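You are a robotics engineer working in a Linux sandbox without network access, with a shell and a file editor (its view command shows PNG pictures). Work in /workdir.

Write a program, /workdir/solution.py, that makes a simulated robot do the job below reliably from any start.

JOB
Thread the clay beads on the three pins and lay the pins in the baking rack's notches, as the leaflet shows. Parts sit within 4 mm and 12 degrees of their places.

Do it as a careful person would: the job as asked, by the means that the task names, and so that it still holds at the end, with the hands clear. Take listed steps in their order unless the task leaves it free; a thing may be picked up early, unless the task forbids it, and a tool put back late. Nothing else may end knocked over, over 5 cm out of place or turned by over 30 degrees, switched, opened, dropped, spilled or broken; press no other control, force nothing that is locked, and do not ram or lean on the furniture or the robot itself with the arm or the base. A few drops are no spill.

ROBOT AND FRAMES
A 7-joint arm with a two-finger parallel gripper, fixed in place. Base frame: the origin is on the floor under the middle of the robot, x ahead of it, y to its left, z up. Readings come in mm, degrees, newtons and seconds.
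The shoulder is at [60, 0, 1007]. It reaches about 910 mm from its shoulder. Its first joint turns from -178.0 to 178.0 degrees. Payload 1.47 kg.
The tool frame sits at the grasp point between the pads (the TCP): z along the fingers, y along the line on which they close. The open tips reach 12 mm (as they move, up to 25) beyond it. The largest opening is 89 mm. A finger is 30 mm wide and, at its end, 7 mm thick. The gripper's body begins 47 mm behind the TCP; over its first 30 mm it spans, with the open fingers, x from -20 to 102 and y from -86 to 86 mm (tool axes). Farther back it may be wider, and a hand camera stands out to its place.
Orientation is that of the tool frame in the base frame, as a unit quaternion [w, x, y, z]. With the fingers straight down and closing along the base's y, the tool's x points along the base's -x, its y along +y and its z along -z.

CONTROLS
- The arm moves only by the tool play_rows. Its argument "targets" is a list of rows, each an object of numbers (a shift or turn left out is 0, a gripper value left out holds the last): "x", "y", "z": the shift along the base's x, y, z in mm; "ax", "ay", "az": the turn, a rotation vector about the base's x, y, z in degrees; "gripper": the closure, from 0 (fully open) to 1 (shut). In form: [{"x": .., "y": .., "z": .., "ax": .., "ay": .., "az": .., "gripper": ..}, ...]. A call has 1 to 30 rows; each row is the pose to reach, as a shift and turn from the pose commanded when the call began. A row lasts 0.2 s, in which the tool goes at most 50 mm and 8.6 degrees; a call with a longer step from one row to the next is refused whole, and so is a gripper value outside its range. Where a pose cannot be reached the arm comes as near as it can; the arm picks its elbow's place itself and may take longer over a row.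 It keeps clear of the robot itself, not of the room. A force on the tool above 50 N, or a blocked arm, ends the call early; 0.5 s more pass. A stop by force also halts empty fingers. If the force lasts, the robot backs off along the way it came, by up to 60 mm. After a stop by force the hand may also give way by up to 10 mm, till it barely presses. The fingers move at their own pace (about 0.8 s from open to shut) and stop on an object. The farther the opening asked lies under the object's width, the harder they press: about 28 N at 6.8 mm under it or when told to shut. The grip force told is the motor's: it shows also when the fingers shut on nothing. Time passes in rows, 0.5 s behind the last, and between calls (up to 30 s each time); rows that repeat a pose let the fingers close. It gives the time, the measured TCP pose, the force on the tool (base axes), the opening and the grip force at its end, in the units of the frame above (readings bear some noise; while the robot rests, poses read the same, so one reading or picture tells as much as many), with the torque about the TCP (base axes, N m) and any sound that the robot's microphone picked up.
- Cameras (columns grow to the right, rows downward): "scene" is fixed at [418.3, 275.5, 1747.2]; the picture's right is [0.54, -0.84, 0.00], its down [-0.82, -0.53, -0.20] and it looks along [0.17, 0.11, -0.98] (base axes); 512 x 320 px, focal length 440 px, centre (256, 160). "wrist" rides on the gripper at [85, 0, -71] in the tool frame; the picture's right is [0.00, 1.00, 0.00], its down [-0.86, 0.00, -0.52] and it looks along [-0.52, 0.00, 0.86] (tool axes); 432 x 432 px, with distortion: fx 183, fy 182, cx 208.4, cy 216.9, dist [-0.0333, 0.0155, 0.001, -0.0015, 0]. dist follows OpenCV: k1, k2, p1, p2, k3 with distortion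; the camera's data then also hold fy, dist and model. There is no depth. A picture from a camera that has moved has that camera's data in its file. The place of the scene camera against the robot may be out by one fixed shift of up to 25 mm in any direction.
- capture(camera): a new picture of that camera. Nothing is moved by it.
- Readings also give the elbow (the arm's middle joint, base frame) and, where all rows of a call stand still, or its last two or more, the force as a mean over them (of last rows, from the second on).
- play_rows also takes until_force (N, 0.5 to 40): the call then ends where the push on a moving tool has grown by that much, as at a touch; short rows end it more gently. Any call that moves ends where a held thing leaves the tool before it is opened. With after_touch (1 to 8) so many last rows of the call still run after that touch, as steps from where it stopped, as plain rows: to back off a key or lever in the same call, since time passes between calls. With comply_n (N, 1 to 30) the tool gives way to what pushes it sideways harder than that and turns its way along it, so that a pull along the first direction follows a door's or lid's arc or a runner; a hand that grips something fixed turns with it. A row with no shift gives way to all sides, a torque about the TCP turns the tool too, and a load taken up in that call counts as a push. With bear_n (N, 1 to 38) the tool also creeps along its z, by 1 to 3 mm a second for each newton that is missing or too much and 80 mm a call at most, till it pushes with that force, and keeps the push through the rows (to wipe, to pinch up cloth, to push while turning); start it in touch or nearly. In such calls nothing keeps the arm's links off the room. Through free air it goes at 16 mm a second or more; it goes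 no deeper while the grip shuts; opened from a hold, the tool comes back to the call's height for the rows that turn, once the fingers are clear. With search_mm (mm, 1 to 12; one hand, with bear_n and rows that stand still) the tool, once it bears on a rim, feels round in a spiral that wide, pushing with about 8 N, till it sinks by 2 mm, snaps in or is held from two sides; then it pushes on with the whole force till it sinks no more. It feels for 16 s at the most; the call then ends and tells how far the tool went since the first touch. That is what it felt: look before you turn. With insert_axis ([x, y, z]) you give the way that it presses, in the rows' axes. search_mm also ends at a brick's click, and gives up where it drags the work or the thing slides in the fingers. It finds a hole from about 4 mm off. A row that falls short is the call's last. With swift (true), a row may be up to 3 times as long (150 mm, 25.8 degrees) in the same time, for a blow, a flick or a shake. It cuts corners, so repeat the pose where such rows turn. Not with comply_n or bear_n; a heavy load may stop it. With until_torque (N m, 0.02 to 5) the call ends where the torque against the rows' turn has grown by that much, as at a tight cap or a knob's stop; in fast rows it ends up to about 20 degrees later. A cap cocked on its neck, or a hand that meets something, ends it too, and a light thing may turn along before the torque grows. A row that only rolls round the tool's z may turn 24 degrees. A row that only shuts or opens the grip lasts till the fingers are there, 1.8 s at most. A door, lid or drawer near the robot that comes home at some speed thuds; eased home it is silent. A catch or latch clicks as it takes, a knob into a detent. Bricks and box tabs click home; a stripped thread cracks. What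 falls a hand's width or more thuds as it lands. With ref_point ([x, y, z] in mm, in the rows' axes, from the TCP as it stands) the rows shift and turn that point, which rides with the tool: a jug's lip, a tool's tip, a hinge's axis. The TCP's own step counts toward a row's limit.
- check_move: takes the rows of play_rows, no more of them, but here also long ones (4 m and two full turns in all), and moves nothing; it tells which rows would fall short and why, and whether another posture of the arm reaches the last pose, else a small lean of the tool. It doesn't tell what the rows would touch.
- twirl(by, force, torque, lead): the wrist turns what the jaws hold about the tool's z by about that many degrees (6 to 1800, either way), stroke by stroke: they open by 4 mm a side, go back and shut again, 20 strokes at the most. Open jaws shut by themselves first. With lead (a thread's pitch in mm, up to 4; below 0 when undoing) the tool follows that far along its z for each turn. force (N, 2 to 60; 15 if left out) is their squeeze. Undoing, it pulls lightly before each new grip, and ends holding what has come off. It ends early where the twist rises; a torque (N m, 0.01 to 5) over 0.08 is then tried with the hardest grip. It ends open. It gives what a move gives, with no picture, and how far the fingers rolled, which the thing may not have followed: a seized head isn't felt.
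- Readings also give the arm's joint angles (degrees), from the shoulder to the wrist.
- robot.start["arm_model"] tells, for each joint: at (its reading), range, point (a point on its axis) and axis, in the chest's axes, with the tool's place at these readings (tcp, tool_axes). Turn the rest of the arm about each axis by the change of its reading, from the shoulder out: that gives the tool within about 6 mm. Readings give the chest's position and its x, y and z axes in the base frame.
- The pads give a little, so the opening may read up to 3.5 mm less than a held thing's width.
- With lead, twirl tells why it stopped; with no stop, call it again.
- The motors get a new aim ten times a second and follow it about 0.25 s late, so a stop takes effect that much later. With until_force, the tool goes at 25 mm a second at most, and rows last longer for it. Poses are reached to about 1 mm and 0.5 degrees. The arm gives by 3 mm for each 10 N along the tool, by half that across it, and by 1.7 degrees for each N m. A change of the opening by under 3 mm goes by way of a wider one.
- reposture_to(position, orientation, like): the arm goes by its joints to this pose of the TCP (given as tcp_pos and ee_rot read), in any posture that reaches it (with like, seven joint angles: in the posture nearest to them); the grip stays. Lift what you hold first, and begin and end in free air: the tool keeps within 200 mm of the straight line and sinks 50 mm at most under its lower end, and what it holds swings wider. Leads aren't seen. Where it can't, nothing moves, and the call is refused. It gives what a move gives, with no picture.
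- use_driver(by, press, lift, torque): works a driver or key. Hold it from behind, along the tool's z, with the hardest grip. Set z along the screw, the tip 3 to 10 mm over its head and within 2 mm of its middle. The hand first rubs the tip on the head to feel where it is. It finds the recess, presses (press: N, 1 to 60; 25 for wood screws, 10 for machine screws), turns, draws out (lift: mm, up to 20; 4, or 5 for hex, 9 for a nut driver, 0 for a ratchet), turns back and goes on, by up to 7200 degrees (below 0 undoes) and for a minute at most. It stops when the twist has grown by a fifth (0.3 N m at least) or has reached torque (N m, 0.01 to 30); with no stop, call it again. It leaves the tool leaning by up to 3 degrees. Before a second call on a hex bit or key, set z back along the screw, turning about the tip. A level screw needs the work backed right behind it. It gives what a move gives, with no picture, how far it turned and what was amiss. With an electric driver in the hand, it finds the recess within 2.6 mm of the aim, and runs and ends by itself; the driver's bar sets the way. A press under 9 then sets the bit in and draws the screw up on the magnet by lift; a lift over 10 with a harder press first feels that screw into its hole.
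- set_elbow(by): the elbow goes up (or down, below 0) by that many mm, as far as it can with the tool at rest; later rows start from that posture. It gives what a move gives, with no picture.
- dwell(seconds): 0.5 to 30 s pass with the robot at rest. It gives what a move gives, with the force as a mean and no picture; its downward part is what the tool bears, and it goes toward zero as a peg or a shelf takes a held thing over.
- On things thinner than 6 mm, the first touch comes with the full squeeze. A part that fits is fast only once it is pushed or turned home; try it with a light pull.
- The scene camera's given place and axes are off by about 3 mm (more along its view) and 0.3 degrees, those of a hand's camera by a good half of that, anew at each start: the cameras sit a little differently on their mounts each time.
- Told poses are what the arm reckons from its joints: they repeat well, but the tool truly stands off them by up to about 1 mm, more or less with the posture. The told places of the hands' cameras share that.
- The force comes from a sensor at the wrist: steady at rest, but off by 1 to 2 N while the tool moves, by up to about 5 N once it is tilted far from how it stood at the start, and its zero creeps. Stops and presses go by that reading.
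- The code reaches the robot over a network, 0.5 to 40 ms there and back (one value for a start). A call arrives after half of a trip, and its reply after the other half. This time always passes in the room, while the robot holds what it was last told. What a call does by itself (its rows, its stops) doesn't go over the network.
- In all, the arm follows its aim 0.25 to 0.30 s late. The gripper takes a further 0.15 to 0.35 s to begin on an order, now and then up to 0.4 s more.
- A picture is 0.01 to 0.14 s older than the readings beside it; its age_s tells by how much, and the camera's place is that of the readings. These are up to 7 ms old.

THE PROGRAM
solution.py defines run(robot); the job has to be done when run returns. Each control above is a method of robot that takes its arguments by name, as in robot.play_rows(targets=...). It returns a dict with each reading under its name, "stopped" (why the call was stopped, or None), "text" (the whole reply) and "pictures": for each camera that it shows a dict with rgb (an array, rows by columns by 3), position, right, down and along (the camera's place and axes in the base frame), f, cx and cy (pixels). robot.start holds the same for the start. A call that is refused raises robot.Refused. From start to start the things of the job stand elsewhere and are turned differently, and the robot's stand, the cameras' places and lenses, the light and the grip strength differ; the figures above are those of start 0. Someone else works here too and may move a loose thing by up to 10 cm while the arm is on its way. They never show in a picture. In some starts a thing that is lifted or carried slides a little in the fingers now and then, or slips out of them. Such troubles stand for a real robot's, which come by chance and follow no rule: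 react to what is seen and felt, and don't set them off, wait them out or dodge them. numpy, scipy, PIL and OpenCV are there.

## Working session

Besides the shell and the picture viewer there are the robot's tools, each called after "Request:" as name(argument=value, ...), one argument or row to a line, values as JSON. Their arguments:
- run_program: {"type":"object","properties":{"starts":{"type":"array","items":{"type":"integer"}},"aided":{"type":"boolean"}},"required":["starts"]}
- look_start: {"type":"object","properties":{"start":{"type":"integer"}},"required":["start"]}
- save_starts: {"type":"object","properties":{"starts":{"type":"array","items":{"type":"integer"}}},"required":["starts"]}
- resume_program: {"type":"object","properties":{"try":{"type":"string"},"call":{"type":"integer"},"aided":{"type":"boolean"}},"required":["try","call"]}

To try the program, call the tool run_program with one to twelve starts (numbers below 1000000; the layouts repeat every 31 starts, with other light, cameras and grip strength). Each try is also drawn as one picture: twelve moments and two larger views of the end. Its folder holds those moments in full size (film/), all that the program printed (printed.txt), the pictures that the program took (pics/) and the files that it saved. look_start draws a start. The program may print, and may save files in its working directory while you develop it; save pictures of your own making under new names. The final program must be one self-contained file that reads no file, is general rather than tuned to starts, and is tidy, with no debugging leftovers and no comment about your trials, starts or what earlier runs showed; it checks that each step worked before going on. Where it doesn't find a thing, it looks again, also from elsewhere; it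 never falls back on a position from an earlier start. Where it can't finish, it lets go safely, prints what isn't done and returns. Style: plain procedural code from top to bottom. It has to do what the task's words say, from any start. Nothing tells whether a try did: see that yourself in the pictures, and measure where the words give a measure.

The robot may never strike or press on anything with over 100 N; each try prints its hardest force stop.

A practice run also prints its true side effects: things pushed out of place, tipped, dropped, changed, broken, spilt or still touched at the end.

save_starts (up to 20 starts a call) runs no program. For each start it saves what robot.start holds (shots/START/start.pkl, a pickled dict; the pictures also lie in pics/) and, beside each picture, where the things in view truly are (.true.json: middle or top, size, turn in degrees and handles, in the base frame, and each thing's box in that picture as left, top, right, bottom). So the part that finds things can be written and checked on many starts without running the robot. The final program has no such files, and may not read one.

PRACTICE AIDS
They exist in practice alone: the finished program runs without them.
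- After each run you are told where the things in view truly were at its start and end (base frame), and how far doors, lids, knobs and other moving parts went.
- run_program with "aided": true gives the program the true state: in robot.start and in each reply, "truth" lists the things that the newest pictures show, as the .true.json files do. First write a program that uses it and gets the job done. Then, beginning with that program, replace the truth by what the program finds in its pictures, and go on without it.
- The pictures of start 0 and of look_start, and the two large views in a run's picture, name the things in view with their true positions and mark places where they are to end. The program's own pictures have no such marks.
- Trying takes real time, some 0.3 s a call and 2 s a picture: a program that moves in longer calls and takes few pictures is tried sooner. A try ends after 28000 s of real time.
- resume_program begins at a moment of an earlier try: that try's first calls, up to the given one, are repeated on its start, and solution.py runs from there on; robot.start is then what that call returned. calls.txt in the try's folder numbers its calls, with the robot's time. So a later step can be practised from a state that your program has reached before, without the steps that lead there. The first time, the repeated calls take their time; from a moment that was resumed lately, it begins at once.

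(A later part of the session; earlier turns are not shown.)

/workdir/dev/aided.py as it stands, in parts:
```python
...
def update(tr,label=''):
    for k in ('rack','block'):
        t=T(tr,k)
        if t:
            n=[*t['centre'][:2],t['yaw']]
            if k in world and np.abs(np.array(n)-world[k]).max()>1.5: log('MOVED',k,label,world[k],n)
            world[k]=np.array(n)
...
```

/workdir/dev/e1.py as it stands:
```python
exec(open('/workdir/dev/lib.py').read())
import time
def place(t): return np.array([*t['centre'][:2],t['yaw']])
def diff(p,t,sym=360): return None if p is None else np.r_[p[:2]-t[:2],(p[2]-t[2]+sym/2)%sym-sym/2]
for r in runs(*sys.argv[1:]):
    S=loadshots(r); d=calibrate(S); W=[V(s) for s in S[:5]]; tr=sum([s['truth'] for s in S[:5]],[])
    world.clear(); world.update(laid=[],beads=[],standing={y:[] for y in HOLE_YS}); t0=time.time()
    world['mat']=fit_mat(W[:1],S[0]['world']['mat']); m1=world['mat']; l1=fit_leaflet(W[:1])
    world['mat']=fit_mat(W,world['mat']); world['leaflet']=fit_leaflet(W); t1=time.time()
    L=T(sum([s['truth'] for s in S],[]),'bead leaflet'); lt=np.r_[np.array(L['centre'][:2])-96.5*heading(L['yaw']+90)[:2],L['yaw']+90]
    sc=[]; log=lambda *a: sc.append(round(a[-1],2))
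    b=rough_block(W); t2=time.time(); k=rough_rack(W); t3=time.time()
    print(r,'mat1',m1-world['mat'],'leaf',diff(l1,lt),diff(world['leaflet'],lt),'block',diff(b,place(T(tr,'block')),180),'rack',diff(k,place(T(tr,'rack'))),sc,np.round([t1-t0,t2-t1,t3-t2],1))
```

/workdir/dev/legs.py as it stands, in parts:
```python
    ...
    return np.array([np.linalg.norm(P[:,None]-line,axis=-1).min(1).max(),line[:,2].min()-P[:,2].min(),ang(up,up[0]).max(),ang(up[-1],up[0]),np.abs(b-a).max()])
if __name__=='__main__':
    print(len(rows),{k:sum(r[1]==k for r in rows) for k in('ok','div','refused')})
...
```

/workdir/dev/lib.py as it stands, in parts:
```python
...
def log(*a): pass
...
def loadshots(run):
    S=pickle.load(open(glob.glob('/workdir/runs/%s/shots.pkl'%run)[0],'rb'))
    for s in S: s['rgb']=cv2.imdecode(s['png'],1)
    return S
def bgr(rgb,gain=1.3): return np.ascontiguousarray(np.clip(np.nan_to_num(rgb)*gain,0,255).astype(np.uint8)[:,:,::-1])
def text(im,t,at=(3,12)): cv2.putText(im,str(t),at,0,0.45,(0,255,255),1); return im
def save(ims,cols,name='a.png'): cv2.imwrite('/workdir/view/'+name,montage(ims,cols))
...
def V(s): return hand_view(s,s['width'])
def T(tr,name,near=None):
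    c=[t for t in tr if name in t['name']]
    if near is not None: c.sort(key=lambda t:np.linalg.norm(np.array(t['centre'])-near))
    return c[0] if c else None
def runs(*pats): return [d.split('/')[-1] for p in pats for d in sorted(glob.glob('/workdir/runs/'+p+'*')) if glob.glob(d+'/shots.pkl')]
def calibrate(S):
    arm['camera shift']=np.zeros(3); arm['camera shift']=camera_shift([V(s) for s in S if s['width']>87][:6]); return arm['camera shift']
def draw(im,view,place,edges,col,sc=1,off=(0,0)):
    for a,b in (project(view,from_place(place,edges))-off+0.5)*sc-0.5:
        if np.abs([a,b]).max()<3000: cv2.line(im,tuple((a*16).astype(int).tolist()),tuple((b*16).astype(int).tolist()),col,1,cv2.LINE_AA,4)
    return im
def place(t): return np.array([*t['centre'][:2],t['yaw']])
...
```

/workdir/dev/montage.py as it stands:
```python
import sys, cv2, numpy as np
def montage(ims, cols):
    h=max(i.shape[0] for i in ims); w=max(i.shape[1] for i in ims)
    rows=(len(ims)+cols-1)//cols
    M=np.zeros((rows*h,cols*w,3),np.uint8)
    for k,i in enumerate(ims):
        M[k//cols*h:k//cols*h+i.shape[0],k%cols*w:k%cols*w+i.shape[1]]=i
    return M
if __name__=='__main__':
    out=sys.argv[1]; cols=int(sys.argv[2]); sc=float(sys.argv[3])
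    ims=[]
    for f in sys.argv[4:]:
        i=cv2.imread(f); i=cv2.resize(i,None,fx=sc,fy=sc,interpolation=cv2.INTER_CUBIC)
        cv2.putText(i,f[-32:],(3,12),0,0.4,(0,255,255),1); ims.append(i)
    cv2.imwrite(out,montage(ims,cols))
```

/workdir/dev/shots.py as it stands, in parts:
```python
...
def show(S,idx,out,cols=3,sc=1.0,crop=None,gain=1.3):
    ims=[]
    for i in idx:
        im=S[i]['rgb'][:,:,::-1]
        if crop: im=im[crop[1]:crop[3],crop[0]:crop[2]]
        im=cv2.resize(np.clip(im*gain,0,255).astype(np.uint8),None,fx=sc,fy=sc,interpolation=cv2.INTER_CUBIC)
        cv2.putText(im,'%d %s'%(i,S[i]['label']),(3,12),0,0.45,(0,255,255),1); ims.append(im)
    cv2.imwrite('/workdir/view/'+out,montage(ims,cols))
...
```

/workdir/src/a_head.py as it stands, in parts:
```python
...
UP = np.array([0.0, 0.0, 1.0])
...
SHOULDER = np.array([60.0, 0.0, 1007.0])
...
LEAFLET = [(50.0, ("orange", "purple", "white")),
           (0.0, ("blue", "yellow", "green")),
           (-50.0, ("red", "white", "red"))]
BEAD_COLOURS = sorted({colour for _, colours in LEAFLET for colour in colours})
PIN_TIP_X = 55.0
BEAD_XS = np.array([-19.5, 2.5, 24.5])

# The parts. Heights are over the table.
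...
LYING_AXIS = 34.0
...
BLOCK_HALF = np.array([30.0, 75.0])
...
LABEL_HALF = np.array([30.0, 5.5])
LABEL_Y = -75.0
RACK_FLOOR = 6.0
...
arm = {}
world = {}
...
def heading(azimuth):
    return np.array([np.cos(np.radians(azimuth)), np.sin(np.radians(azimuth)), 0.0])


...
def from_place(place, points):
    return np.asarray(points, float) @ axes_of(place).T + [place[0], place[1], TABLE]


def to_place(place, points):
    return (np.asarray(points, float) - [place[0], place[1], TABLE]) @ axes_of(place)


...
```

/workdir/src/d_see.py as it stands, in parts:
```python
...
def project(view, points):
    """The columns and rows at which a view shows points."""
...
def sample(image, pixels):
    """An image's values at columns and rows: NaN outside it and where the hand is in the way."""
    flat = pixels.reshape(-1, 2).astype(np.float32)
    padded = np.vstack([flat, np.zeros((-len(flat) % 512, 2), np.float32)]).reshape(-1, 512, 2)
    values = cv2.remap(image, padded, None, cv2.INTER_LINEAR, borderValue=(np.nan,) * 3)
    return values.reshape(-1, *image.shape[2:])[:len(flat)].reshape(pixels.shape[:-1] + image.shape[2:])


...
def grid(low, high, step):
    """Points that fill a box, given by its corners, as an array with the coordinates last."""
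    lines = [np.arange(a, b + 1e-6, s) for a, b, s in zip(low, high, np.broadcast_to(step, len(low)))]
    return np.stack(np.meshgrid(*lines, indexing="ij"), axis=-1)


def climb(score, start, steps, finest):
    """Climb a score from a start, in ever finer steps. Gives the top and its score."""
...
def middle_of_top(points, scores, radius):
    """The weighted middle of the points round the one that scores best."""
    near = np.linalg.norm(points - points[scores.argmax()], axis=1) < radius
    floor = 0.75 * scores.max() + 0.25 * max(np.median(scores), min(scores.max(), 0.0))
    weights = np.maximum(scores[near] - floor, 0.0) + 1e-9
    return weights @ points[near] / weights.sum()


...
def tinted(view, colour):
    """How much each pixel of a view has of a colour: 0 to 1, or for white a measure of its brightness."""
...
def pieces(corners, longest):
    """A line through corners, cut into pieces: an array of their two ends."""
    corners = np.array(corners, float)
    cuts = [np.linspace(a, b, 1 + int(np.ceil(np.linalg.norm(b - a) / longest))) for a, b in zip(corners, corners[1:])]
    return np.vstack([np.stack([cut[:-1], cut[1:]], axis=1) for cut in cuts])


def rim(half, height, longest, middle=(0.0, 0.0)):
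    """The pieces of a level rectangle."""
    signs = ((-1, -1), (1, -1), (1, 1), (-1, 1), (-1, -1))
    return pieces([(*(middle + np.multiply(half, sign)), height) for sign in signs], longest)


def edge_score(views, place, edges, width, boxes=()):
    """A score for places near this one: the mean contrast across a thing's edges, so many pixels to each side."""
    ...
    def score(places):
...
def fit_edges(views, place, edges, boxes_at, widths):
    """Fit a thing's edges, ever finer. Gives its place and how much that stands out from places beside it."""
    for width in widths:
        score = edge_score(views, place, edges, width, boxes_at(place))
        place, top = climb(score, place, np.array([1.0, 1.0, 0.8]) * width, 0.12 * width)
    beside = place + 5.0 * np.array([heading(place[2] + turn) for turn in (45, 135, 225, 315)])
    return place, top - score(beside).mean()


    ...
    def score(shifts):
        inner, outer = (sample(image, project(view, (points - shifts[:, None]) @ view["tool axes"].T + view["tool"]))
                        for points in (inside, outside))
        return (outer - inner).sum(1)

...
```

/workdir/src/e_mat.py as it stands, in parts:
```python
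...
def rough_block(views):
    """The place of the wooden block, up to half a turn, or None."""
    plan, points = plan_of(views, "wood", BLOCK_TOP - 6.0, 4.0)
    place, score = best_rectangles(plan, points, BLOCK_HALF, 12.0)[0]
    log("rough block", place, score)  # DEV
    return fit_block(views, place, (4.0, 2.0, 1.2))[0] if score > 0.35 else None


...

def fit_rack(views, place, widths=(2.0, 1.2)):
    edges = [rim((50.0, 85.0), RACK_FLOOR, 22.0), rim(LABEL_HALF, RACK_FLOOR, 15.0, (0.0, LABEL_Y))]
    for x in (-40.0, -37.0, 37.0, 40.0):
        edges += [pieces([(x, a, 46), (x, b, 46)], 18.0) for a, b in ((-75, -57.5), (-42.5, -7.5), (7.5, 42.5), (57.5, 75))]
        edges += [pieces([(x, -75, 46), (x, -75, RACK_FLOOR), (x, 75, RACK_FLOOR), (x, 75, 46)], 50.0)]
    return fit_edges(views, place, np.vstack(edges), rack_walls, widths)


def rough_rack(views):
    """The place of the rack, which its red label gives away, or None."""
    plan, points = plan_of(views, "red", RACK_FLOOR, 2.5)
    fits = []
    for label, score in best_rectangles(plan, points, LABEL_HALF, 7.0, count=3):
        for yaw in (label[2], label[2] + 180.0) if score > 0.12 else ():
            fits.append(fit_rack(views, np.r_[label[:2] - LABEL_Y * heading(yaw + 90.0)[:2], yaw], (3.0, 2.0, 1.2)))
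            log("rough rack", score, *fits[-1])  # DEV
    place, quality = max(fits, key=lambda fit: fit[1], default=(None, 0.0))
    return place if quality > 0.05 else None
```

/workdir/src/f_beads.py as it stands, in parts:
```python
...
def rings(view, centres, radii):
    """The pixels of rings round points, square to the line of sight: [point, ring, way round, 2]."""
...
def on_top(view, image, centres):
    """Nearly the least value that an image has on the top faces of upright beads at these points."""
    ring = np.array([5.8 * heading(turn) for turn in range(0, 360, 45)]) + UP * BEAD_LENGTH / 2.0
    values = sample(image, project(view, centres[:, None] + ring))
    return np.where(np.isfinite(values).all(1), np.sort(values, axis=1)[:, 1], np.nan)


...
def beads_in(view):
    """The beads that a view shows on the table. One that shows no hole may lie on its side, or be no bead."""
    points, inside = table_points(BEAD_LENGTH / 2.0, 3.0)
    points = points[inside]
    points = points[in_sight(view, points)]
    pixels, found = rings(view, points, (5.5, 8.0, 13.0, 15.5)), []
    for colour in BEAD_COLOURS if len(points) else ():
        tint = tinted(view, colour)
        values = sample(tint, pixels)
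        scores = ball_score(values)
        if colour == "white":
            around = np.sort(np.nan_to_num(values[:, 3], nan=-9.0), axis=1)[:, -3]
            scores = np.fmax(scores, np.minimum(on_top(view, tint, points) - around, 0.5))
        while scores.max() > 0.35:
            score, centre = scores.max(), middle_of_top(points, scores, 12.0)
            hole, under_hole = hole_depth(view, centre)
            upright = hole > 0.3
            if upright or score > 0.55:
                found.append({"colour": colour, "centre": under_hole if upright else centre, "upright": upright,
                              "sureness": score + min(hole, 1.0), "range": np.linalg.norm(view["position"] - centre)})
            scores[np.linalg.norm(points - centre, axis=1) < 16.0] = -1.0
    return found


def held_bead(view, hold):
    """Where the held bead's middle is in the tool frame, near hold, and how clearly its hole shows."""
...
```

```bash
cd /workdir && python - <<'E'
p='src/f_beads.py'; s=open(p).read()
s=s.replace('''            scores = np.fmax(scores, np.minimum(on_top(view, tint, points) - around, 0.5))
''','''            scores = np.fmax(scores, np.minimum(on_top(view, tint, points) - around, 0.5))
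            scores[np.median(sample(view["hsv"][..., 1], pixels[:, 0]), axis=1) > 0.2] = 0.0
''')
open(p,'w').write(s)
E
python dev/e2.py 013 011
```

```text
time 0.35603624111727666
blue 69 upright 67.0 sure [0.82 0.86 1.17 1.56] err [0.95 1.91 3.65]
green 58 upright 58.0 sure [1.34 1.36 1.44 1.85] err [1.04 2.59 5.86]
orange 49 upright 49.0 sure [0.92 1.08 1.13 1.78] err [0.86 2.18 4.51]
purple 59 upright 59.0 sure [1.14 1.17 1.36 1.82] err [0.88 2.24 3.35]
red 119 upright 113.0 sure [0.99 1.05 1.19 1.8 ] err [1.25 2.34 4.19]
white 132 upright 122.0 sure [0.78 0.99 1.34 2.  ] err [1.27 2.38 8.68]
yellow 55 upright 53.0 sure [0.98 1.   1.37 1.79] err [0.83 1.67 3.01]
FP
 65
 ('white', 1.14, False, '011_start0', 57, array([-45.,  25.]), ['white'])
 ('white', 0.98, False, '013_start19', 2, array([-43.,  88.]), [])
 ('white', 0.96, True, '011_start4', 11, array([ 13., -82.]), [])
 ('white', 0.94, True, '013_start4', 11, array([  15., -109.]), [])
 ('white', 0.87, False, '013_start12', 71, array([159., -85.]), [])
 ('white', 0.87, False, '013_start23', 5, array([ 157., -146.]), [])
 ('red', 0.86, True, '011_start29', 5, array([ 219., -116.]), [])
 ('white', 0.83, False, '013_start4', 3, array([  20., -112.]), [])
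 ('white', 0.81, False, '011_start29', 3, array([-59.,  60.]), [])
 ('white', 0.81, False, '011_start29', 5, array([ 181., -114.]), [])
 ('white', 0.8, False, '013_start23', 31, array([ 156., -153.]), [])
 ('white', 0.8, False, '013_start29', 4, array([-82., -35.]), [])
 ('white', 0.79, False, '013_start23', 31, array([ 156., -115.]), [])
 ('white', 0.79, False, '013_start29', 5, array([ 157., -102.]), [])
 ('white', 0.79, False, '011_start4', 3, array([-63., -56.]), [])
 ('white', 0.78, False, '011_start29', 3, array([-57., -22.]), [])
 ('white', 0.77, False, '013_start23', 31, array([ 157., -134.]), [])
 ('white', 0.77, False, '011_start6', 3, array([ 160., -119.]), [])
 ('white', 0.77, False, '011_start6', 19, array([ 160., -138.]), [])
 ('white', 0.76, False, '013_start23', 5, array([ 157., -125.]), [])
 ('white', 0.76, False, '013_start29', 4, array([-83.,  47.]), [])
 ('white', 0.76, False, '013_start29', 69, array([-73.,  55.]), [])
 ('white', 0.76, False, '011_start4', 3, array([ 160., -143.]), [])
 ('white', 0.74, False, '013_start19', 4, array([-43.,  -0.]), [])
 ('white', 0.73, False, '013_start23', 3, array([ 157., -130.]), [])
MISS
 2
 ('013_start4', 2, 'white', array([254., 278.]), np.float64(394.0))
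 ('011_start0', 57, 'white', array([ 37., 239.]), np.float64(251.0))
```

```bash
cd /workdir && python - <<'E'
p='src/f_beads.py'; s=open(p).read()
s=s.replace('''            upright = hole > 0.3
            if upright or score > 0.55:
                found.append({"colour": colour, "centre": under_hole if upright else centre, "upright": upright,
                              "sureness": score + min(hole, 1.0), "range": np.linalg.norm(view["position"] - centre)})
''','''            upright, sureness = hole > 0.3, score + np.clip(hole, 0.0, 1.0)
            if sureness > 0.85:
                found.append({"colour": colour, "centre": under_hole if upright else centre, "upright": upright,
                              "sureness": sureness, "range": np.linalg.norm(view["position"] - centre)})
''')
s+='''

def colour_share(view, colour, pixels):
    """How much of a bead's colour these pixels have, from 0 to 1."""
    if colour != "white":
        return sample(tinted({**view, "rgb": view["whole"]}, colour), pixels)
    _, saturation, value = np.moveaxis(sample(view["hsv"], pixels), -1, 0)
    return np.exp(-(saturation / 0.3) ** 4) * np.clip(2.5 * value / np.percentile(view["hsv"][..., 2], 90) - 0.75, 0.0, 1.0)


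def shows_bead(view, colour, centre):
    """Whether a view shows this colour where a bead would be."""
    share = np.median(np.nan_to_num(colour_share(view, colour, rings(view, centre[None], (4.5, 6.5)))))
    log("share", colour, float(share))  # DEV
    return share > 0.3


def laid_pin(view, notch, colours):
    """How far a pin in the rack lies off its place along its length, and its beads' x, or None if they don't show."""
    camera = to_place(world["rack"], view["position"])
    facing = np.arctan2(camera[1] - notch, camera[2] - LYING_AXIS)
    xs = np.arange(-110.0, 60.0, 0.25)

    def along(radius, turns, height):
        ways = np.array([[0.0, np.sin(facing + turn), np.cos(facing + turn)] for turn in np.radians(turns)])
        points = np.array([[x, notch, height] for x in xs])[:, None] + radius * ways
        return project(view, from_place(world["rack"], points))

    def at(profile, offset):
        return np.interp(xs + offset, xs, np.nan_to_num(profile))

    skin = along(9.8, (-30, -15, 0, 15, 30), LYING_AXIS - 1.0)
    light = sample(np.log(view["rgb"].min(-1)), skin).mean(1)
    ridge = light - (at(light, -1.7) + at(light, 1.7)) / 2.0
    scores = []
    for colour in colours:
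        stripes = np.tanh(ridge / (-0.2 if colour == "white" else 0.4))
        share = colour_share(view, colour, skin).mean(1)
        scores.append(np.minimum(at(stripes, -4.3), at(stripes, 4.3)) + (at(stripes, -4.3) + at(stripes, 4.3)) / 2.0
                      + np.mean([at(share, offset) for offset in (-7.5, -1.0, 1.0, 7.5)], axis=0))
    triples = grid((-36, 19, 19), (10, 40, 40), 0.5).reshape(-1, 3).cumsum(1)
    each = np.column_stack([np.interp(triples[:, k], xs, scores[k]) for k in range(3)])
    best = each.sum(1).argmax()

    ends = [along(6.0, (turn - 20, turn, turn + 20), LYING_AXIS) for turn in (0, 180)]
    front, back = (sample(tinted(view, "wood"), pixels).mean(1) for pixels in ends)
    wood = np.fmin(front, back)
    fits = (at(wood, HANDLE_XS[0] + 1.5) - at(wood, HANDLE_XS[0] - 1.5) + 1.5 * at(wood, HANDLE_XS[1] - 1.5)
            - 1.5 * at(wood, HANDLE_XS[1] + 1.5) + at(wood, np.mean(HANDLE_XS))) * (np.abs(xs) < 25.0)
    shift = middle_of_top(xs[:, None], fits, 3.0)[0]
    log("laid", shift, float(fits.max()), triples[best], each[best])  # DEV
    return (shift, triples[best]) if fits.max() > 1.0 and each[best].min() > 0.6 else None
'''
open(p,'w').write(s)
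p='src/a_head.py'; s=open(p).read()
s=s.replace('PIN_TIP_X = 55.0\n','PIN_TIP_X = 55.0\nHANDLE_XS = (-81.0, -46.0)\n')
open(p,'w').write(s)
E
cat > dev/e7.py <<'E'
exec(open('/workdir/dev/lib.py').read())
np.set_printoptions(precision=2)
E=[]
for r in runs(*sys.argv[1:]):
    S=loadshots(r); d=calibrate(S)
    for i,s in enumerate(S):
        if s['label'] not in ('laid','spread','end'): continue
        world.clear(); world.update(s['world']); v=V(s); true=place(T(s['truth'],'rack'))
        world['rack'],q=fit_rack([v],true+[1,-1,0.5])
        for notch,colours in LEAFLET:
            if notch not in (world['laid'] if s['label']=='end' else world['laid'][-1:]): continue
            L=[]; log=lambda *a:L.append(a)
            res=laid_pin(v,notch,colours)
            P=[(t['name'],to_place(true,t['centre'])) for t in s['truth']]
            bx=sorted(p[0] for n,p in P if 'clay' in n and abs(p[1]-notch)<8 and p[2]>25 and abs(p[0])<45); px=[p[0]+13 for n,p in P if 'baking pin' in n and abs(p[1]-notch)<8 and abs(p[0])<45]
            if len(bx)==3 and px:
                e=np.r_[L[0][1]-px[0],L[0][3]-bx]; E.append(np.r_[e,L[0][2],L[0][4].min()])
                if res is None or np.abs(e).max()>1.3: print(r,i,notch,'rack',to_place(true,[*world['rack'][:2],0])[:2],round(q,2),'err',e,round(L[0][2],2),L[0][4],res is None)
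            else: print(r,i,notch,'odd',bx,px,res)
E=np.array(E); print(len(E),E.mean(0),E.std(0),E.min(0),sep='\n')
E
python dev/e7.py 013 011 010
```

```text
013_start12 31 50.0 rack [-2.73 -1.61] 0.21 err [2.47 2.48 2.83 3.69] 2.86 [2.92 2.87 2.69] False
013_start12 32 50.0 rack [-2.58 -1.57] 0.21 err [2.6  2.74 3.43 2.56] 2.76 [2.92 2.88 2.69] False
013_start12 57 0.0 rack [-2.67 -1.34] 0.21 err [3.01 3.11 3.47 2.85] 2.56 [2.91 2.73 2.69] False
013_start12 58 0.0 rack [-3.32 -1.51] 0.21 err [1.66 3.11 3.31 3.2 ] 2.67 [2.93 2.76 2.78] False
013_start12 83 -50.0 rack [-2.55 -1.12] 0.24 err [3.1  2.75 3.1  3.69] 2.8 [2.91 2.78 2.88] False
013_start12 84 -50.0 rack [-2.8  -1.45] 0.22 err [2.39 3.25 2.94 3.8 ] 2.77 [2.94 2.75 2.88] False
013_start19 29 50.0 rack [-0.19  1.03] 0.33 err [-1.93 -0.72 -0.75 -0.77] 2.48 [2.86 2.84 2.59] False
013_start19 30 50.0 rack [0.1  0.82] 0.32 err [-1.56 -0.72 -0.24 -0.27] 2.57 [2.83 2.81 2.48] False
013_start19 56 0.0 rack [0.07 0.6 ] 0.32 err [-1.33 -0.48 -1.   -0.52] 2.56 [2.87 2.68 2.68] False
013_start19 81 -50.0 rack [-0.04  0.35] 0.43 err [-1.54 -0.77 -0.75 -0.28] 2.51 [2.86 2.46 2.86] False
013_start19 82 -50.0 rack [-0.01  0.5 ] 0.41 err [-1.8  -0.73 -0.75 -0.78] 2.51 [2.85 2.63 2.85] False
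013_start19 83 50.0 rack [-0.12  0.75] 0.34 err [-1.87 -0.22 -0.24  8.73] 2.47 [2.77 2.72 2.31] False
013_start19 83 -50.0 rack [-0.12  0.75] 0.34 err [-1.91 -1.23 -0.75 -0.78] 2.71 [2.89 2.6  2.9 ] False
013_start22 30 50.0 rack [-0.28  0.43] 0.41 err [-2.31 -0.98  0.   -0.09] 2.71 [2.81 2.81 2.45] False
013_start22 55 0.0 rack [-0.29 -0.52] 0.36 err [-1.48 -0.41 -0.5  -0.52] 2.64 [2.83 2.73 2.7 ] False
013_start22 56 0.0 rack [ 0.08 -0.5 ] 0.35 err [-1.31 -0.41  0.01 -0.01] 2.46 [2.84 2.68 2.71] False
013_start22 83 50.0 rack [-0.25 -0.69] 0.4 err [-2.01 -0.98  0.   15.91] 2.55 [2.67 2.53 2.12] False
013_start22 83 0.0 rack [-0.25 -0.69] 0.4 err [-1.31  0.09  0.01  0.49] 2.6 [2.74 2.62 2.56] False
013_start23 29 50.0 rack [-0.59 -0.35] 0.3 err [-1.86 -0.27  0.04 -0.2 ] 2.37 [2.84 2.89 2.69] False
013_start23 30 50.0 rack [-0.59 -0.35] 0.3 err [-2.01  0.23 -0.04 -0.28] 2.39 [2.85 2.87 2.81] False
013_start23 55 0.0 rack [-0.81 -0.14] 0.32 err [-2.04  0.11  0.43  0.19] 2.19 [2.88 2.79 2.86] False
013_start23 56 0.0 rack [-0.67 -0.49] 0.31 err [-1.68  0.24  0.34  0.66] 2.2 [2.86 2.78 2.89] False
013_start29 29 50.0 rack [ 0.77 -0.62] 0.4 err [-1.6  0.5  0.5  0.5] 2.4 [2.89 2.87 2.8 ] False
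013_start29 30 50.0 rack [-0.25 -0.08] 0.38 err [-1.99 -0.5   0.5   1.  ] 2.52 [2.91 2.88 2.79] False
013_start29 55 0.0 rack [ 0.25 -0.15] 0.46 err [-1.55  0.5   0.5   0.5 ] 2.5 [2.89 2.79 2.87] False
013_start29 56 0.0 rack [ 0.25 -0.3 ] 0.45 err [-2.23 -0.5   0.5   0.5 ] 2.33 [2.91 2.8  2.91] False
013_start29 81 -50.0 rack [-0.13 -0.27] 0.46 err [-1.7  0.   0.   0.5] 2.61 [2.93 2.77 2.95] False
013_start29 82 -50.0 rack [-0.38 -0.9 ] 0.46 err [-1.63  0.    0.    0.  ] 2.62 [2.94 2.81 2.96] False
013_start29 83 50.0 rack [ 0.25 -0.12] 0.45 err [-1.55 -0.5   0.5   0.5 ] 2.65 [2.91 2.92 2.79] False
013_start29 83 0.0 rack [ 0.25 -0.12] 0.45 err [-1.61 -0.5   0.    0.5 ] 2.48 [2.89 2.77 2.84] False
013_start29 83 -50.0 rack [ 0.25 -0.12] 0.45 err [-1.38  0.    0.    0.  ] 2.83 [2.88 2.61 2.93] False
013_start4 29 50.0 rack [ 0.55 -2.2 ] 0.4 err [-2.17 -0.15 -0.39 -0.14] 2.6 [2.64 2.76 2.61] False
013_start4 30 50.0 rack [ 0.61 -2.23] 0.38 err [-1.74  0.13 -0.05  0.2 ] 2.57 [2.72 2.75 2.62] False
011_start0 29 50.0 rack [-0.43 -0.97] 0.32 err [-3.06  0.23  0.31 -0.07] 2.2 [2.96 2.91 2.91] False
011_start0 30 50.0 rack [-0.38 -0.98] 0.32 err [-2.59  0.23  0.65  1.23] 2.33 [2.94 2.94 2.81] False
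011_start0 55 0.0 rack [-0.29 -0.62] 0.32 err [-2.29 -0.87  0.    0.58] 2.3 [2.93 2.88 2.89] False
011_start0 56 0.0 rack [ 0.09 -0.65] 0.34 err [-2.77  0.13 -0.16  0.41] 2.27 [2.95 2.85 2.88] False
011_start0 81 -50.0 rack [-0.16 -0.53] 0.32 err [-1.43 -0.18  0.4   0.97] 2.56 [2.97 2.86 2.93] False
011_start0 82 -50.0 rack [-0.07 -0.66] 0.3 err [-1.63  0.32  0.24  1.6 ] 2.78 [2.97 2.88 2.91] False
011_start0 83 -50.0 rack [-0.59 -0.89] 0.25 err [13.02  0.32  0.24  1.1 ] 1.55 [2.96 2.87 2.92] FalseTraceback (most recent call last):
  File "/workdir/dev/e7.py", line 5, in <module>
    S=loadshots(r); d=calibrate(S)
                      ~~~~~~~~~^^^
  File "<string>", line 31, in calibrate
  File "/workdir/src/all", line 691, in camera_shift
IndexError: list index out of range
```

```bash
cd /workdir && cat > dev/v3.py <<'E'
exec(open('/workdir/dev/lib.py').read())
np.set_printoptions(precision=2)
ims=[]
for r,i in (('013_start12',31),('013_start12',83),('011_start0',83),('013_start4',29)):
    S=loadshots(r); calibrate(S); s=S[i]; world.clear(); world.update(s['world']); v=V(s); true=place(T(s['truth'],'rack'))
    fit,q=fit_rack([v],true+[1,-1,0.5]); print(r,true,fit,q,arm['camera shift'])
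    c=project(v,from_place(true,[-15,world['laid'][-1]*0.5,25])).astype(int); off=c-105
    im=cv2.resize(cv2.copyMakeBorder(bgr(v['whole']),200,200,200,200,0)[off[1]+200:off[1]+410,off[0]+200:off[0]+410],None,fx=3,fy=3,interpolation=cv2.INTER_CUBIC)
    e=np.vstack([rim((50.,85.),6,200),rim(LABEL_HALF,6,200,(0,LABEL_Y))]+[pieces([(x,-75,46),(x,75,46)],200) for x in(-40,-37,37,40)])
    ims.append(text(draw(im,v,true,e,(0,255,0),3,off),r))
save(ims,2)
E
python dev/v3.py
```

```text
013_start12 [ 494. -123.  165.] [ 497.05 -122.15  164.74] 0.20877831295566185 [ 0.78  2.62 -3.03]
013_start12 [ 494. -123.  165.] [ 496.75 -122.57  164.92] 0.23531819375859087 [ 0.78  2.62 -3.03]
011_start0 [ 431.  343. -163.] [ 431.3   344.02 -163.44] 0.24860906814675487 [-1.19  0.31 -1.69]
013_start4 [ 632. -218.  -21.] [ 631.73 -220.25  -21.16] 0.39689996353886925 [-2.5  -0.59 -0.16]
```

View /workdir/view/a.png

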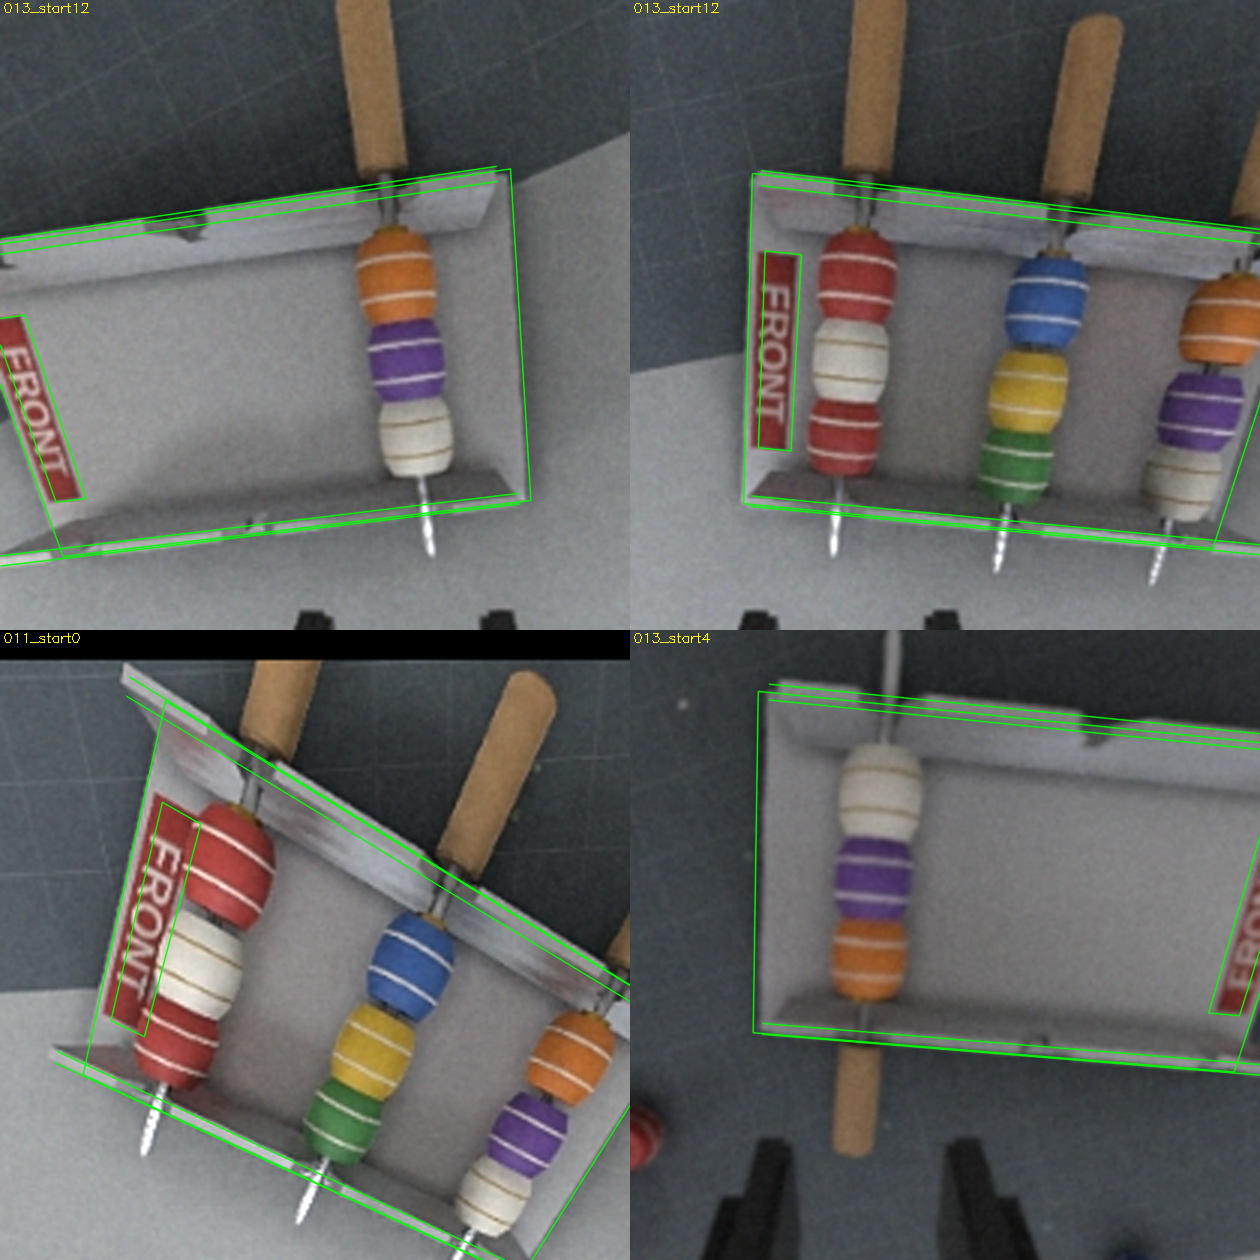

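```bash
cd /workdir && cat > dev/e8.py <<'E'
exec(open('/workdir/dev/lib.py').read())
np.set_printoptions(precision=2)
D=[]
for r in runs('013','011'):
    S=loadshots(r); d=calibrate(S).copy()
    for i,s in enumerate(S):
        if s['label'] not in ('laid','rack','end','pinover'): continue
        t=T(s['truth'],'rack')
        if t: D.append((r,i,s['label'],V(s),place(t),s['world']))
def edges_of(label_y=-75,label_half=(30,5.5),lw=15,walls=(-40.,-37.,37.,40.),top=46,base=(50.,85.),rep=1):
    edges = [rim(base, RACK_FLOOR, 22.0)]+[rim(np.array(label_half), RACK_FLOOR, lw, (0.0, label_y))]*rep
    for x in walls:
        edges += [pieces([(x, a, top), (x, b, top)], 18.0) for a, b in ((-75, -57.5), (-42.5, -7.5), (7.5, 42.5), (57.5, 75))]
        edges += [pieces([(x, -75, top), (x, -75, RACK_FLOOR), (x, 75, RACK_FLOOR), (x, 75, top)], 50.0)]
    return np.vstack(edges)
def trial(name,e,widths=(2.,1.2),show=False):
    E=[]
    for r,i,l,v,true,w in D:
        world.clear(); world.update(w)
        f,q=fit_edges([v],true+[1,-1,.5],e,rack_walls,widths); E.append(np.r_[to_place(true,[*f[:2],0])[:2],f[2]-true[2],q])
        if show and np.abs(E[-1][:2]).max()>1.6: print('  ',r,i,l,E[-1],to_place(true,v['position']).round())
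    E=np.array(E); print(name,len(E),'mean',E.mean(0),'std',E.std(0),'max',np.abs(E).max(0),'minq',E[:,3].min())
if __name__=='__main__':
    trial('base',edges_of(),show=True)
    trial('fine',edges_of(),(1.2,0.8))
    for ly in (-76,-77): trial('label %s'%ly,edges_of(label_y=ly))
    for lh in ((30,6),(30,6.5),(29,6),(31,6)): trial('half %s'%(lh,),edges_of(label_y=-76,label_half=lh))
    for top in (45,47): trial('top %s'%top,edges_of(top=top))
    for b in ((49,85),(51,85),(48,85),(50,84),(50,86)): trial('base %s'%(b,),edges_of(base=b))
E
python dev/e8.py
```

```text
   013_start12 26 rack [-3.03 -1.54 -0.06  0.17] [  1.   3. 203.]
   013_start12 31 laid [-2.73 -1.61 -0.26  0.21] [  1.  53. 193.]
   013_start12 52 rack [-0.04 -1.67 -0.24  0.32] [ -0.   2. 203.]
   013_start12 57 laid [-2.67 -1.34 -0.18  0.21] [ -0.   3. 192.]
   013_start12 83 laid [-2.55 -1.12 -0.08  0.24] [  0. -48. 193.]
   013_start22 28 pinover [ 1.63 -0.01 -0.92  0.33] [163.  51. 141.]
   013_start22 80 pinover [ 1.62 -0.21 -0.4   0.37] [158. -49. 151.]
   013_start4 24 rack [ 0.49 -2.6  -0.1   0.37] [ -1.   0. 199.]
   013_start4 29 laid [ 0.55 -2.2  -0.16  0.4 ] [ -3.  50. 189.]
   013_start4 50 rack [ 0.54 -2.31 -0.16  0.39] [ -2.  -0. 199.]
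   011_start4 24 rack [ 0.51 -2.16 -0.1   0.38] [ -2.   0. 200.]
base 63 mean [-0.04 -0.46 -0.25  0.34] std [0.89 0.83 0.23 0.08] max [3.03 2.6  0.92 0.47] minq 0.16660063537760988
fine 63 mean [ 0.1  -0.48 -0.27  0.33] std [0.47 0.79 0.22 0.07] max [1.58 2.57 0.84 0.47] minq 0.2030975243082809
label -76 63 mean [ 0.04 -0.1  -0.27  0.36] std [1.   0.82 0.25 0.07] max [3.75 1.85 1.04 0.48] minq 0.1981392676862015
label -77 63 mean [-0.16  0.27 -0.28  0.34] std [1.15 0.97 0.25 0.08] max [3.73 2.59 1.04 0.48] minq 0.15799651992234304
half (30, 6) 63 mean [-0.11 -0.05 -0.27  0.36] std [1.08 0.8  0.24 0.08] max [3.73 1.81 0.92 0.49] minq 0.18626598790809828
half (30, 6.5) 63 mean [ 0.02 -0.12 -0.26  0.36] std [1.01 0.97 0.24 0.07] max [3.73 2.96 0.92 0.48] minq 0.20184249924932374
half (29, 6) 63 mean [-0.06 -0.06 -0.3   0.36] std [0.99 0.8  0.27 0.08] max [3.2  1.81 1.04 0.48] minq 0.18349003125231006
half (31, 6) 63 mean [-0.04 -0.04 -0.25  0.35] std [1.05 0.8  0.25 0.07] max [3.2  1.81 0.98 0.48] minq 0.20014144904052955
top 45 63 mean [-0.2  -0.47 -0.24  0.34] std [1.14 0.82 0.2  0.08] max [3.83 2.53 0.76 0.47] minq 0.16585881428006266
top 47 63 mean [-0.09 -0.5  -0.26  0.35] std [0.96 0.83 0.21 0.07] max [3.68 2.53 0.9  0.46] minq 0.20933825751276816
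base (49, 85) 63 mean [ 0.45 -0.45 -0.28  0.35] std [0.84 0.84 0.22 0.06] max [2.93 2.6  0.84 0.46] minq 0.20825518601791812
base (51, 85) 63 mean [-0.23 -0.47 -0.22  0.36] std [0.73 0.84 0.2  0.08] max [3.35 2.57 0.8  0.49] minq 0.17873901141780046
base (48, 85) 63 mean [ 0.63 -0.39 -0.28  0.33] std [1.05 0.96 0.22 0.07] max [3.23 3.51 0.94 0.46] minq 0.1709396655569435
base (50, 84) 63 mean [-0.03 -0.58 -0.24  0.34] std [1.01 0.94 0.25 0.08] max [3.71 2.46 0.98 0.48] minq 0.1751055153737101
base (50, 86) 63 mean [-0.02 -0.66 -0.29  0.32] std [0.99 0.95 0.3  0.08] max [3.25 2.36 1.2  0.45] minq 0.14252383882332403
```

```bash
cd /workdir && python - <<'E'
p='src/d_see.py'; s=open(p).read()
s=s.replace('''        score = edge_score(views, place, edges, width, boxes_at(place))
        place, top = climb(score, place, np.array([1.0, 1.0, 0.8]) * width, 0.12 * width)
''','''        score = edge_score(views, place, edges, width, boxes_at(place))
        trials = place + grid((-4, -4, -1), (4, 4, 1), 1).reshape(-1, 3) * [width, width, 0.7 * width]
        place, top = climb(score, trials[score(trials).argmax()], np.array([0.5, 0.5, 0.4]) * width, 0.12 * width)
''')
open(p,'w').write(s)
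p='src/a_head.py'; s=open(p).read()
s=s.replace('LABEL_Y = -75.0','LABEL_Y = -76.0')
open(p,'w').write(s)
E
cat > dev/e9.py <<'E'
__name__='x'
exec(open('/workdir/dev/e8.py').read())
import time
for w in ((2.,1.2),(2.,1.0),(2.,1.2,0.8),(2.,0.8)):
    t0=time.time(); trial(str(w),edges_of(label_y=-76),w,show=True); print((time.time()-t0)/len(D))
E
python dev/e9.py
```

```text
   013_start19 50 rack [-0.09  1.6  -0.04  0.35] [  2.   1. 198.]
   013_start22 28 pinover [ 1.62  0.14 -1.04  0.33] [163.  51. 141.]
   013_start22 80 pinover [ 1.62 -0.24 -0.32  0.37] [158. -49. 151.]
   013_start4 24 rack [ 0.47 -1.85 -0.1   0.37] [ -1.   0. 199.]
   011_start0 83 end [-3.75 -1.34 -0.38  0.25] [ -0.   1. 203.]
(2.0, 1.2) 63 mean [ 0.12 -0.1  -0.27  0.35] std [0.73 0.81 0.23 0.07] max [3.75 1.85 1.04 0.47] minq 0.1981392676862015
0.03259845385475764
   013_start4 24 rack [ 0.58 -1.85 -0.15  0.36] [ -1.   0. 199.]
(2.0, 1.0) 63 mean [ 0.16 -0.08 -0.29  0.35] std [0.53 0.8  0.26 0.07] max [1.57 1.85 1.   0.49] minq 0.23196050915928362
0.03615119722154406
   013_start19 50 rack [-0.09  1.6   0.    0.33] [  2.   1. 198.]
   013_start22 28 pinover [ 1.68  0.04 -0.88  0.31] [163.  51. 141.]
   013_start4 24 rack [ 0.52 -1.84 -0.14  0.35] [ -1.   0. 199.]
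   011_start0 83 end [-3.79 -1.27 -0.42  0.26] [ -0.   1. 203.]
(2.0, 1.2, 0.8) 63 mean [ 0.06 -0.09 -0.29  0.35] std [0.69 0.8  0.24 0.07] max [3.79 1.84 0.9  0.49] minq 0.2075527969098307
0.062275909242175874
   013_start12 83 laid [-2.58 -0.8  -0.18  0.26] [  0. -48. 193.]
   013_start22 28 pinover [ 1.62  0.09 -0.86  0.31] [163.  51. 141.]
   013_start4 24 rack [ 0.51 -1.89 -0.18  0.34] [ -1.   0. 199.]
(2.0, 0.8) 63 mean [ 0.06 -0.09 -0.28  0.34] std [0.58 0.8  0.23 0.07] max [2.58 1.89 0.86 0.49] minq 0.20788612097232162
0.04707242950560555
```

```bash
cd /workdir && sed -i 's/def fit_rack(views, place, widths=(2.0, 1.2))/def fit_rack(views, place, widths=(2.0, 1.0))/; s/yaw\], (3.0, 2.0, 1.2)))/yaw]))/; s/quality > 0.05 else None/quality > 0.1 else None/; s/fit_block(views, place, (4.0, 2.0, 1.2))/fit_block(views, place)/' src/e_mat.py && cat > dev/e10.py <<'E'
exec(open('/workdir/dev/lib.py').read())
np.set_printoptions(precision=2)
rng=np.random.default_rng(0); R={}
def shown(view,place,half,h):
    pts=from_place(place,rim(np.array(half),h,20.).mean(1)); sight=pts-view['position']
    return (np.isfinite(sample(view['rgb'][...,0],project(view,pts)))&(-sight[:,2]>0.45*np.linalg.norm(sight,axis=1))).mean()
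for r in runs('013','011'):
    S=loadshots(r); d=calibrate(S)
    for i,s in enumerate(S):
        l=s['label'].split()[0]
        if l not in ('hover','above','prepin','pinover','side','threaded') or (l in('side','threaded') and i%3): continue
        world.clear(); world.update(s['world']); v=V(s)
        for name,fit,half,h in (('block',fit_block,BLOCK_HALF,28),('rack',fit_rack,(45.,80.),25)):
            t=T(s['truth'],name)
            if t is None or (l!='hover' and (name=='rack')!=(l=='pinover')): continue
            true=place(t); f,q=fit([v],true); 
            off=true+np.r_[rng.uniform(25,90)*heading(rng.uniform(0,360))[:2],rng.uniform(-8,8)]; f2,q2=fit([v],off)
            R.setdefault((name,l),[]).append((shown(v,true,half,h),q,np.linalg.norm((f-true)[:2]),abs((f-true)[2]),shown(v,off,half,h),q2,np.linalg.norm((f2-off)[:2])))
for k,a in R.items():
    a=np.array(a)
    for lo in ((0.3,0.5,0.7) if k[1]=='hover' else (0,)):
        m=a[:,0]>=lo; m2=a[:,4]>=lo
        print(k,lo,m.sum(),'shown',np.percentile(a[m,0],[0,50]),'q',np.percentile(a[m,1],[0,5,50]),'d',np.percentile(a[m,2],[50,95,100]),'yaw',a[m,3].max().round(1),'| off q',np.percentile(a[m2,5],[50,90,100]),'fooled',((a[m2,5]>0.12)&(a[m2,6]<4)).sum(),'of',m2.sum())
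E
python dev/e10.py; python dev/e1.py 013 011; cat > dev/e11.py <<'E'
exec(open('/workdir/dev/lib.py').read())
np.set_printoptions(precision=2)
hold=np.array([8/2**.5-15,0,25-8/2**.5]); R={}
for r in runs('013','011'):
    S=loadshots(r); d=calibrate(S)
    for i,s in enumerate(S):
        l=s['label'].split()
        if l[0] not in('threaded','lifted'): continue
        world.clear(); world.update(s['world']); v=V(s)
        def share(colour,c): 
            L=[]; globals()['log']=lambda *a:L.append(a[-1]); shows_bead(v,colour,c); return L[0]
        if l[0]=='lifted':
            h,q=held_bead(v,hold); c=v['tool']+v['tool axes']@h
            R.setdefault(('held',l[1]),[]).append((share(l[1],c),max(share(o,c) for o in BEAD_COLOURS if o!=l[1])))
        else:
            hole=min(world['standing'],key=lambda y:np.linalg.norm(from_place(world['block'],[0,y,0])[:2]-SHOULDER[:2])); n=len(world['standing'][hole])
            c=from_place(world['block'],[0,hole,49+20*n])
            R.setdefault(('pin',l[1]),[]).append((share(l[1],c),share(l[1],c+20*UP)))
for k,a in sorted(R.items()): a=np.array(a); print(k,len(a),'true',np.percentile(a[:,0],[0,10,50]),'false',np.percentile(a[:,1],[50,90,100]))
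E
python dev/e11.py
```

```text
('block', 'hover') 0.3 17 shown [0.36 0.59] q [0.27 0.35 0.53] d [0.76 2.67 3.42] yaw 0.6 | off q [0.11 0.24 0.33] fooled 0 of 17
('block', 'hover') 0.5 12 shown [0.5  0.84] q [0.27 0.35 0.55] d [0.47 1.85 2.29] yaw 0.6 | off q [0.1  0.18 0.24] fooled 0 of 13
('block', 'hover') 0.7 7 shown [0.73 1.  ] q [0.27 0.32 0.43] d [0.76 2.05 2.29] yaw 0.6 | off q [0.09 0.18 0.18] fooled 0 of 9
('rack', 'hover') 0.3 20 shown [0.35 1.  ] q [0.25 0.25 0.35] d [1.01 2.57 2.65] yaw 0.6 | off q [0.05 0.15 0.25] fooled 0 of 25
('rack', 'hover') 0.5 18 shown [0.54 1.  ] q [0.25 0.25 0.37] d [1.14 2.58 2.65] yaw 0.6 | off q [0.06 0.15 0.25] fooled 0 of 15
('rack', 'hover') 0.7 12 shown [0.77 1.  ] q [0.25 0.25 0.33] d [1.28 2.6  2.65] yaw 0.6 | off q [0.07 0.15 0.25] fooled 0 of 13
('block', 'above') 0 69 shown [0.05 0.45] q [0.   0.07 0.34] d [ 1.27 18.1  24.96] yaw 4.6 | off q [0.1  0.18 0.48] fooled 1 of 69
('block', 'side') 0 38 shown [0.59 0.77] q [0.29 0.34 0.46] d [1.   3.2  3.34] yaw 0.9 | off q [0.09 0.24 0.43] fooled 2 of 38
('block', 'threaded') 0 23 shown [0.77 0.82] q [0.26 0.29 0.34] d [1.05 2.95 3.08] yaw 1.1 | off q [0.12 0.29 0.37] fooled 3 of 23
('block', 'prepin') 0 21 shown [0.05 0.14] q [0. 0. 0.] d [18.1  18.1  23.51] yaw 4.8 | off q [0.04 0.07 0.24] fooled 0 of 21
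('rack', 'pinover') 0 19 shown [0.69 0.81] q [0.23 0.23 0.32] d [0.76 1.52 1.57] yaw 1.0 | off q [0.07 0.15 0.21] fooled 1 of 19
013_start12 mat1 [0. 1. 0.] leaf [ 3.5  7.7 -0.5] [2.5 3.7 0.5] block [0.9 2.2 0.4] rack [0.8 1.6 0.1] [0.59, np.float64(0.06), np.float64(0.29), np.float64(0.01), np.float64(0.01), np.float64(0.01), np.float64(0.01)] [0.9 0.4 1.6]
013_start19 mat1 [0. 0. 0.] leaf [-1.5 -1.   0. ] [-0.5 -0.   0. ] block [-0.5 -0.  -0.4] rack [-1.1  0.7 -0.1] [0.59, np.float64(0.05), np.float64(0.23), np.float64(0.02), np.float64(0.03), np.float64(0.01), np.float64(0.03)] [0.6 0.2 1.7]
013_start22 mat1 [1. 0. 0.] leaf [-0.5  1.   0. ] [-0.5  1.   0. ] block [-0.2  0.   0.1] rack [-0.4 -0.6 -0.2] [0.63, np.float64(0.06), np.float64(0.24), np.float64(0.02), np.float64(0.02), np.float64(0.01), np.float64(0.01)] [0.5 0.2 1.3]
013_start23 mat1 [ 0. -1.  0.] leaf [3.5 2.7 0. ] [1.5 0.7 0. ] block [-0.  -0.1  0.1] rack [-0.1  0.5 -0.2] [0.59, np.float64(0.25), np.float64(0.07), np.float64(0.03), np.float64(0.01), np.float64(0.04), np.float64(0.01)] [0.6 0.2 1.6]
013_start29 mat1 [1. 0. 0.] leaf [-6.5 -2.7  0.5] [ 3.5  1.3 -0.5] block [ 0.9 -1.  -0.3] rack [ 0.2 -0.4  0. ] [0.6, np.float64(0.35), np.float64(0.08), np.float64(0.11), np.float64(0.1), np.float64(0.01), np.float64(0.03)] [0.7 0.3 1.6]
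013_start4 mat1 [1. 0. 0.] leaf [ 2.5 -0.   0. ] [ 2.5 -1.   0. ] block [ 1.  -0.7 -0.2] rack [ 0.3 -1.7 -0.1] [0.59, np.float64(0.24), np.float64(0.05), np.float64(0.01), np.float64(0.01), np.float64(0.02), np.float64(0.02)] [0.7 0.3 1.7]
011_start0 mat1 [0. 1. 0.] leaf [ -55.4 -122.4   -3.5] [ -40.4 -135.4   -2. ] block [ 0.3  2.2 -0.4] rack [-0.8  1.6 -0.3] [0.6, np.float64(0.06), np.float64(0.28), np.float64(0.01), np.float64(0.01), np.float64(0.05), np.float64(0.28)] [0.7 0.6 2.5]
011_start19 mat1 [0. 0. 0.] leaf [-0.5 -1.   0. ] [ 0.5 -1.   0. ] block [-0.7  0.1 -0.4] rack [-1.5  0.5 -0.1] [0.64, np.float64(0.07), np.float64(0.24), np.float64(0.01), np.float64(0.01), np.float64(0.03), np.float64(0.02)] [0.8 0.4 1.9]
011_start22 mat1 [0. 0. 0.] leaf [-0.5 -0.   0. ] [-0.5 -0.   0. ] block [-0.2  0.2  0. ] rack [-0.5 -0.8 -0.2] [0.63, np.float64(0.11), np.float64(0.26), np.float64(0.01), np.float64(0.02), np.float64(0.01), np.float64(0.01)] [0.8 0.4 2.1]
011_start29 mat1 [0. 0. 0.] leaf [ 3.5  2.  -0.5] [-6.5 -2.   0.5] block [ 0.8 -0.8 -0.3] rack [ 0.1 -0.1  0.1] [0.63, np.float64(0.34), np.float64(0.06), np.float64(0.02), np.float64(0.06), np.float64(0.02), np.float64(0.02)] [0.7 0.2 1.1]
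011_start4 mat1 [ 1.   1.  -0.5] leaf [2.7 0.1 0. ] [4.5 0.2 0.5] block [ 0.8 -0.8 -0.2] rack [-0.  -1.9  0.2] [0.64, np.float64(0.21), np.float64(0.05), np.float64(0.01), np.float64(0.01), np.float64(0.01), np.float64(0.01)] [0.6 0.3 1.4]
011_start6 mat1 [-1.  0.  0.] leaf [0.5 0.4 0. ] [3.5 3.4 0. ] block [ 0.2 -0.6  0.2] rack [0.8 0.  0.2] [0.66, np.float64(0.07), np.float64(0.27), np.float64(0.01), np.float64(0.01), np.float64(0.01), np.float64(0.01)] [0.8 0.3 2. ]
('held', 'blue') 7 true [0.98 0.98 0.99] false [0.02 0.02 0.02]
('held', 'green') 7 true [0.97 0.98 0.98] false [0. 0. 0.]
('held', 'orange') 12 true [0.77 0.87 0.92] false [0.11 0.14 0.19]
('held', 'purple') 10 true [0.97 0.98 0.99] false [0. 0. 0.]
('held', 'red') 11 true [0.95 0.97 0.98] false [0.01 0.01 0.02]
('held', 'white') 15 true [0.   0.   0.03] false [0.11 0.14 0.2 ]
('held', 'yellow') 7 true [0.98 0.98 0.99] false [0.03 0.03 0.03]
('pin', 'blue') 7 true [0.98 0.99 0.99] false [0.57 0.81 0.93]
('pin', 'green') 7 true [0.96 0.97 0.98] false [0.76 0.85 0.98]
('pin', 'orange') 12 true [0.99 0.99 1.  ] false [0.98 0.99 1.  ]
('pin', 'purple') 10 true [0.97 0.98 0.99] false [0.9  0.98 0.99]
('pin', 'red') 11 true [0.98 0.99 0.99] false [0.81 0.9  0.91]
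('pin', 'white') 15 true [0.98 0.98 0.99] false [0.6  0.91 1.  ]
('pin', 'yellow') 7 true [1. 1. 1.] false [0.96 0.99 0.99]
```

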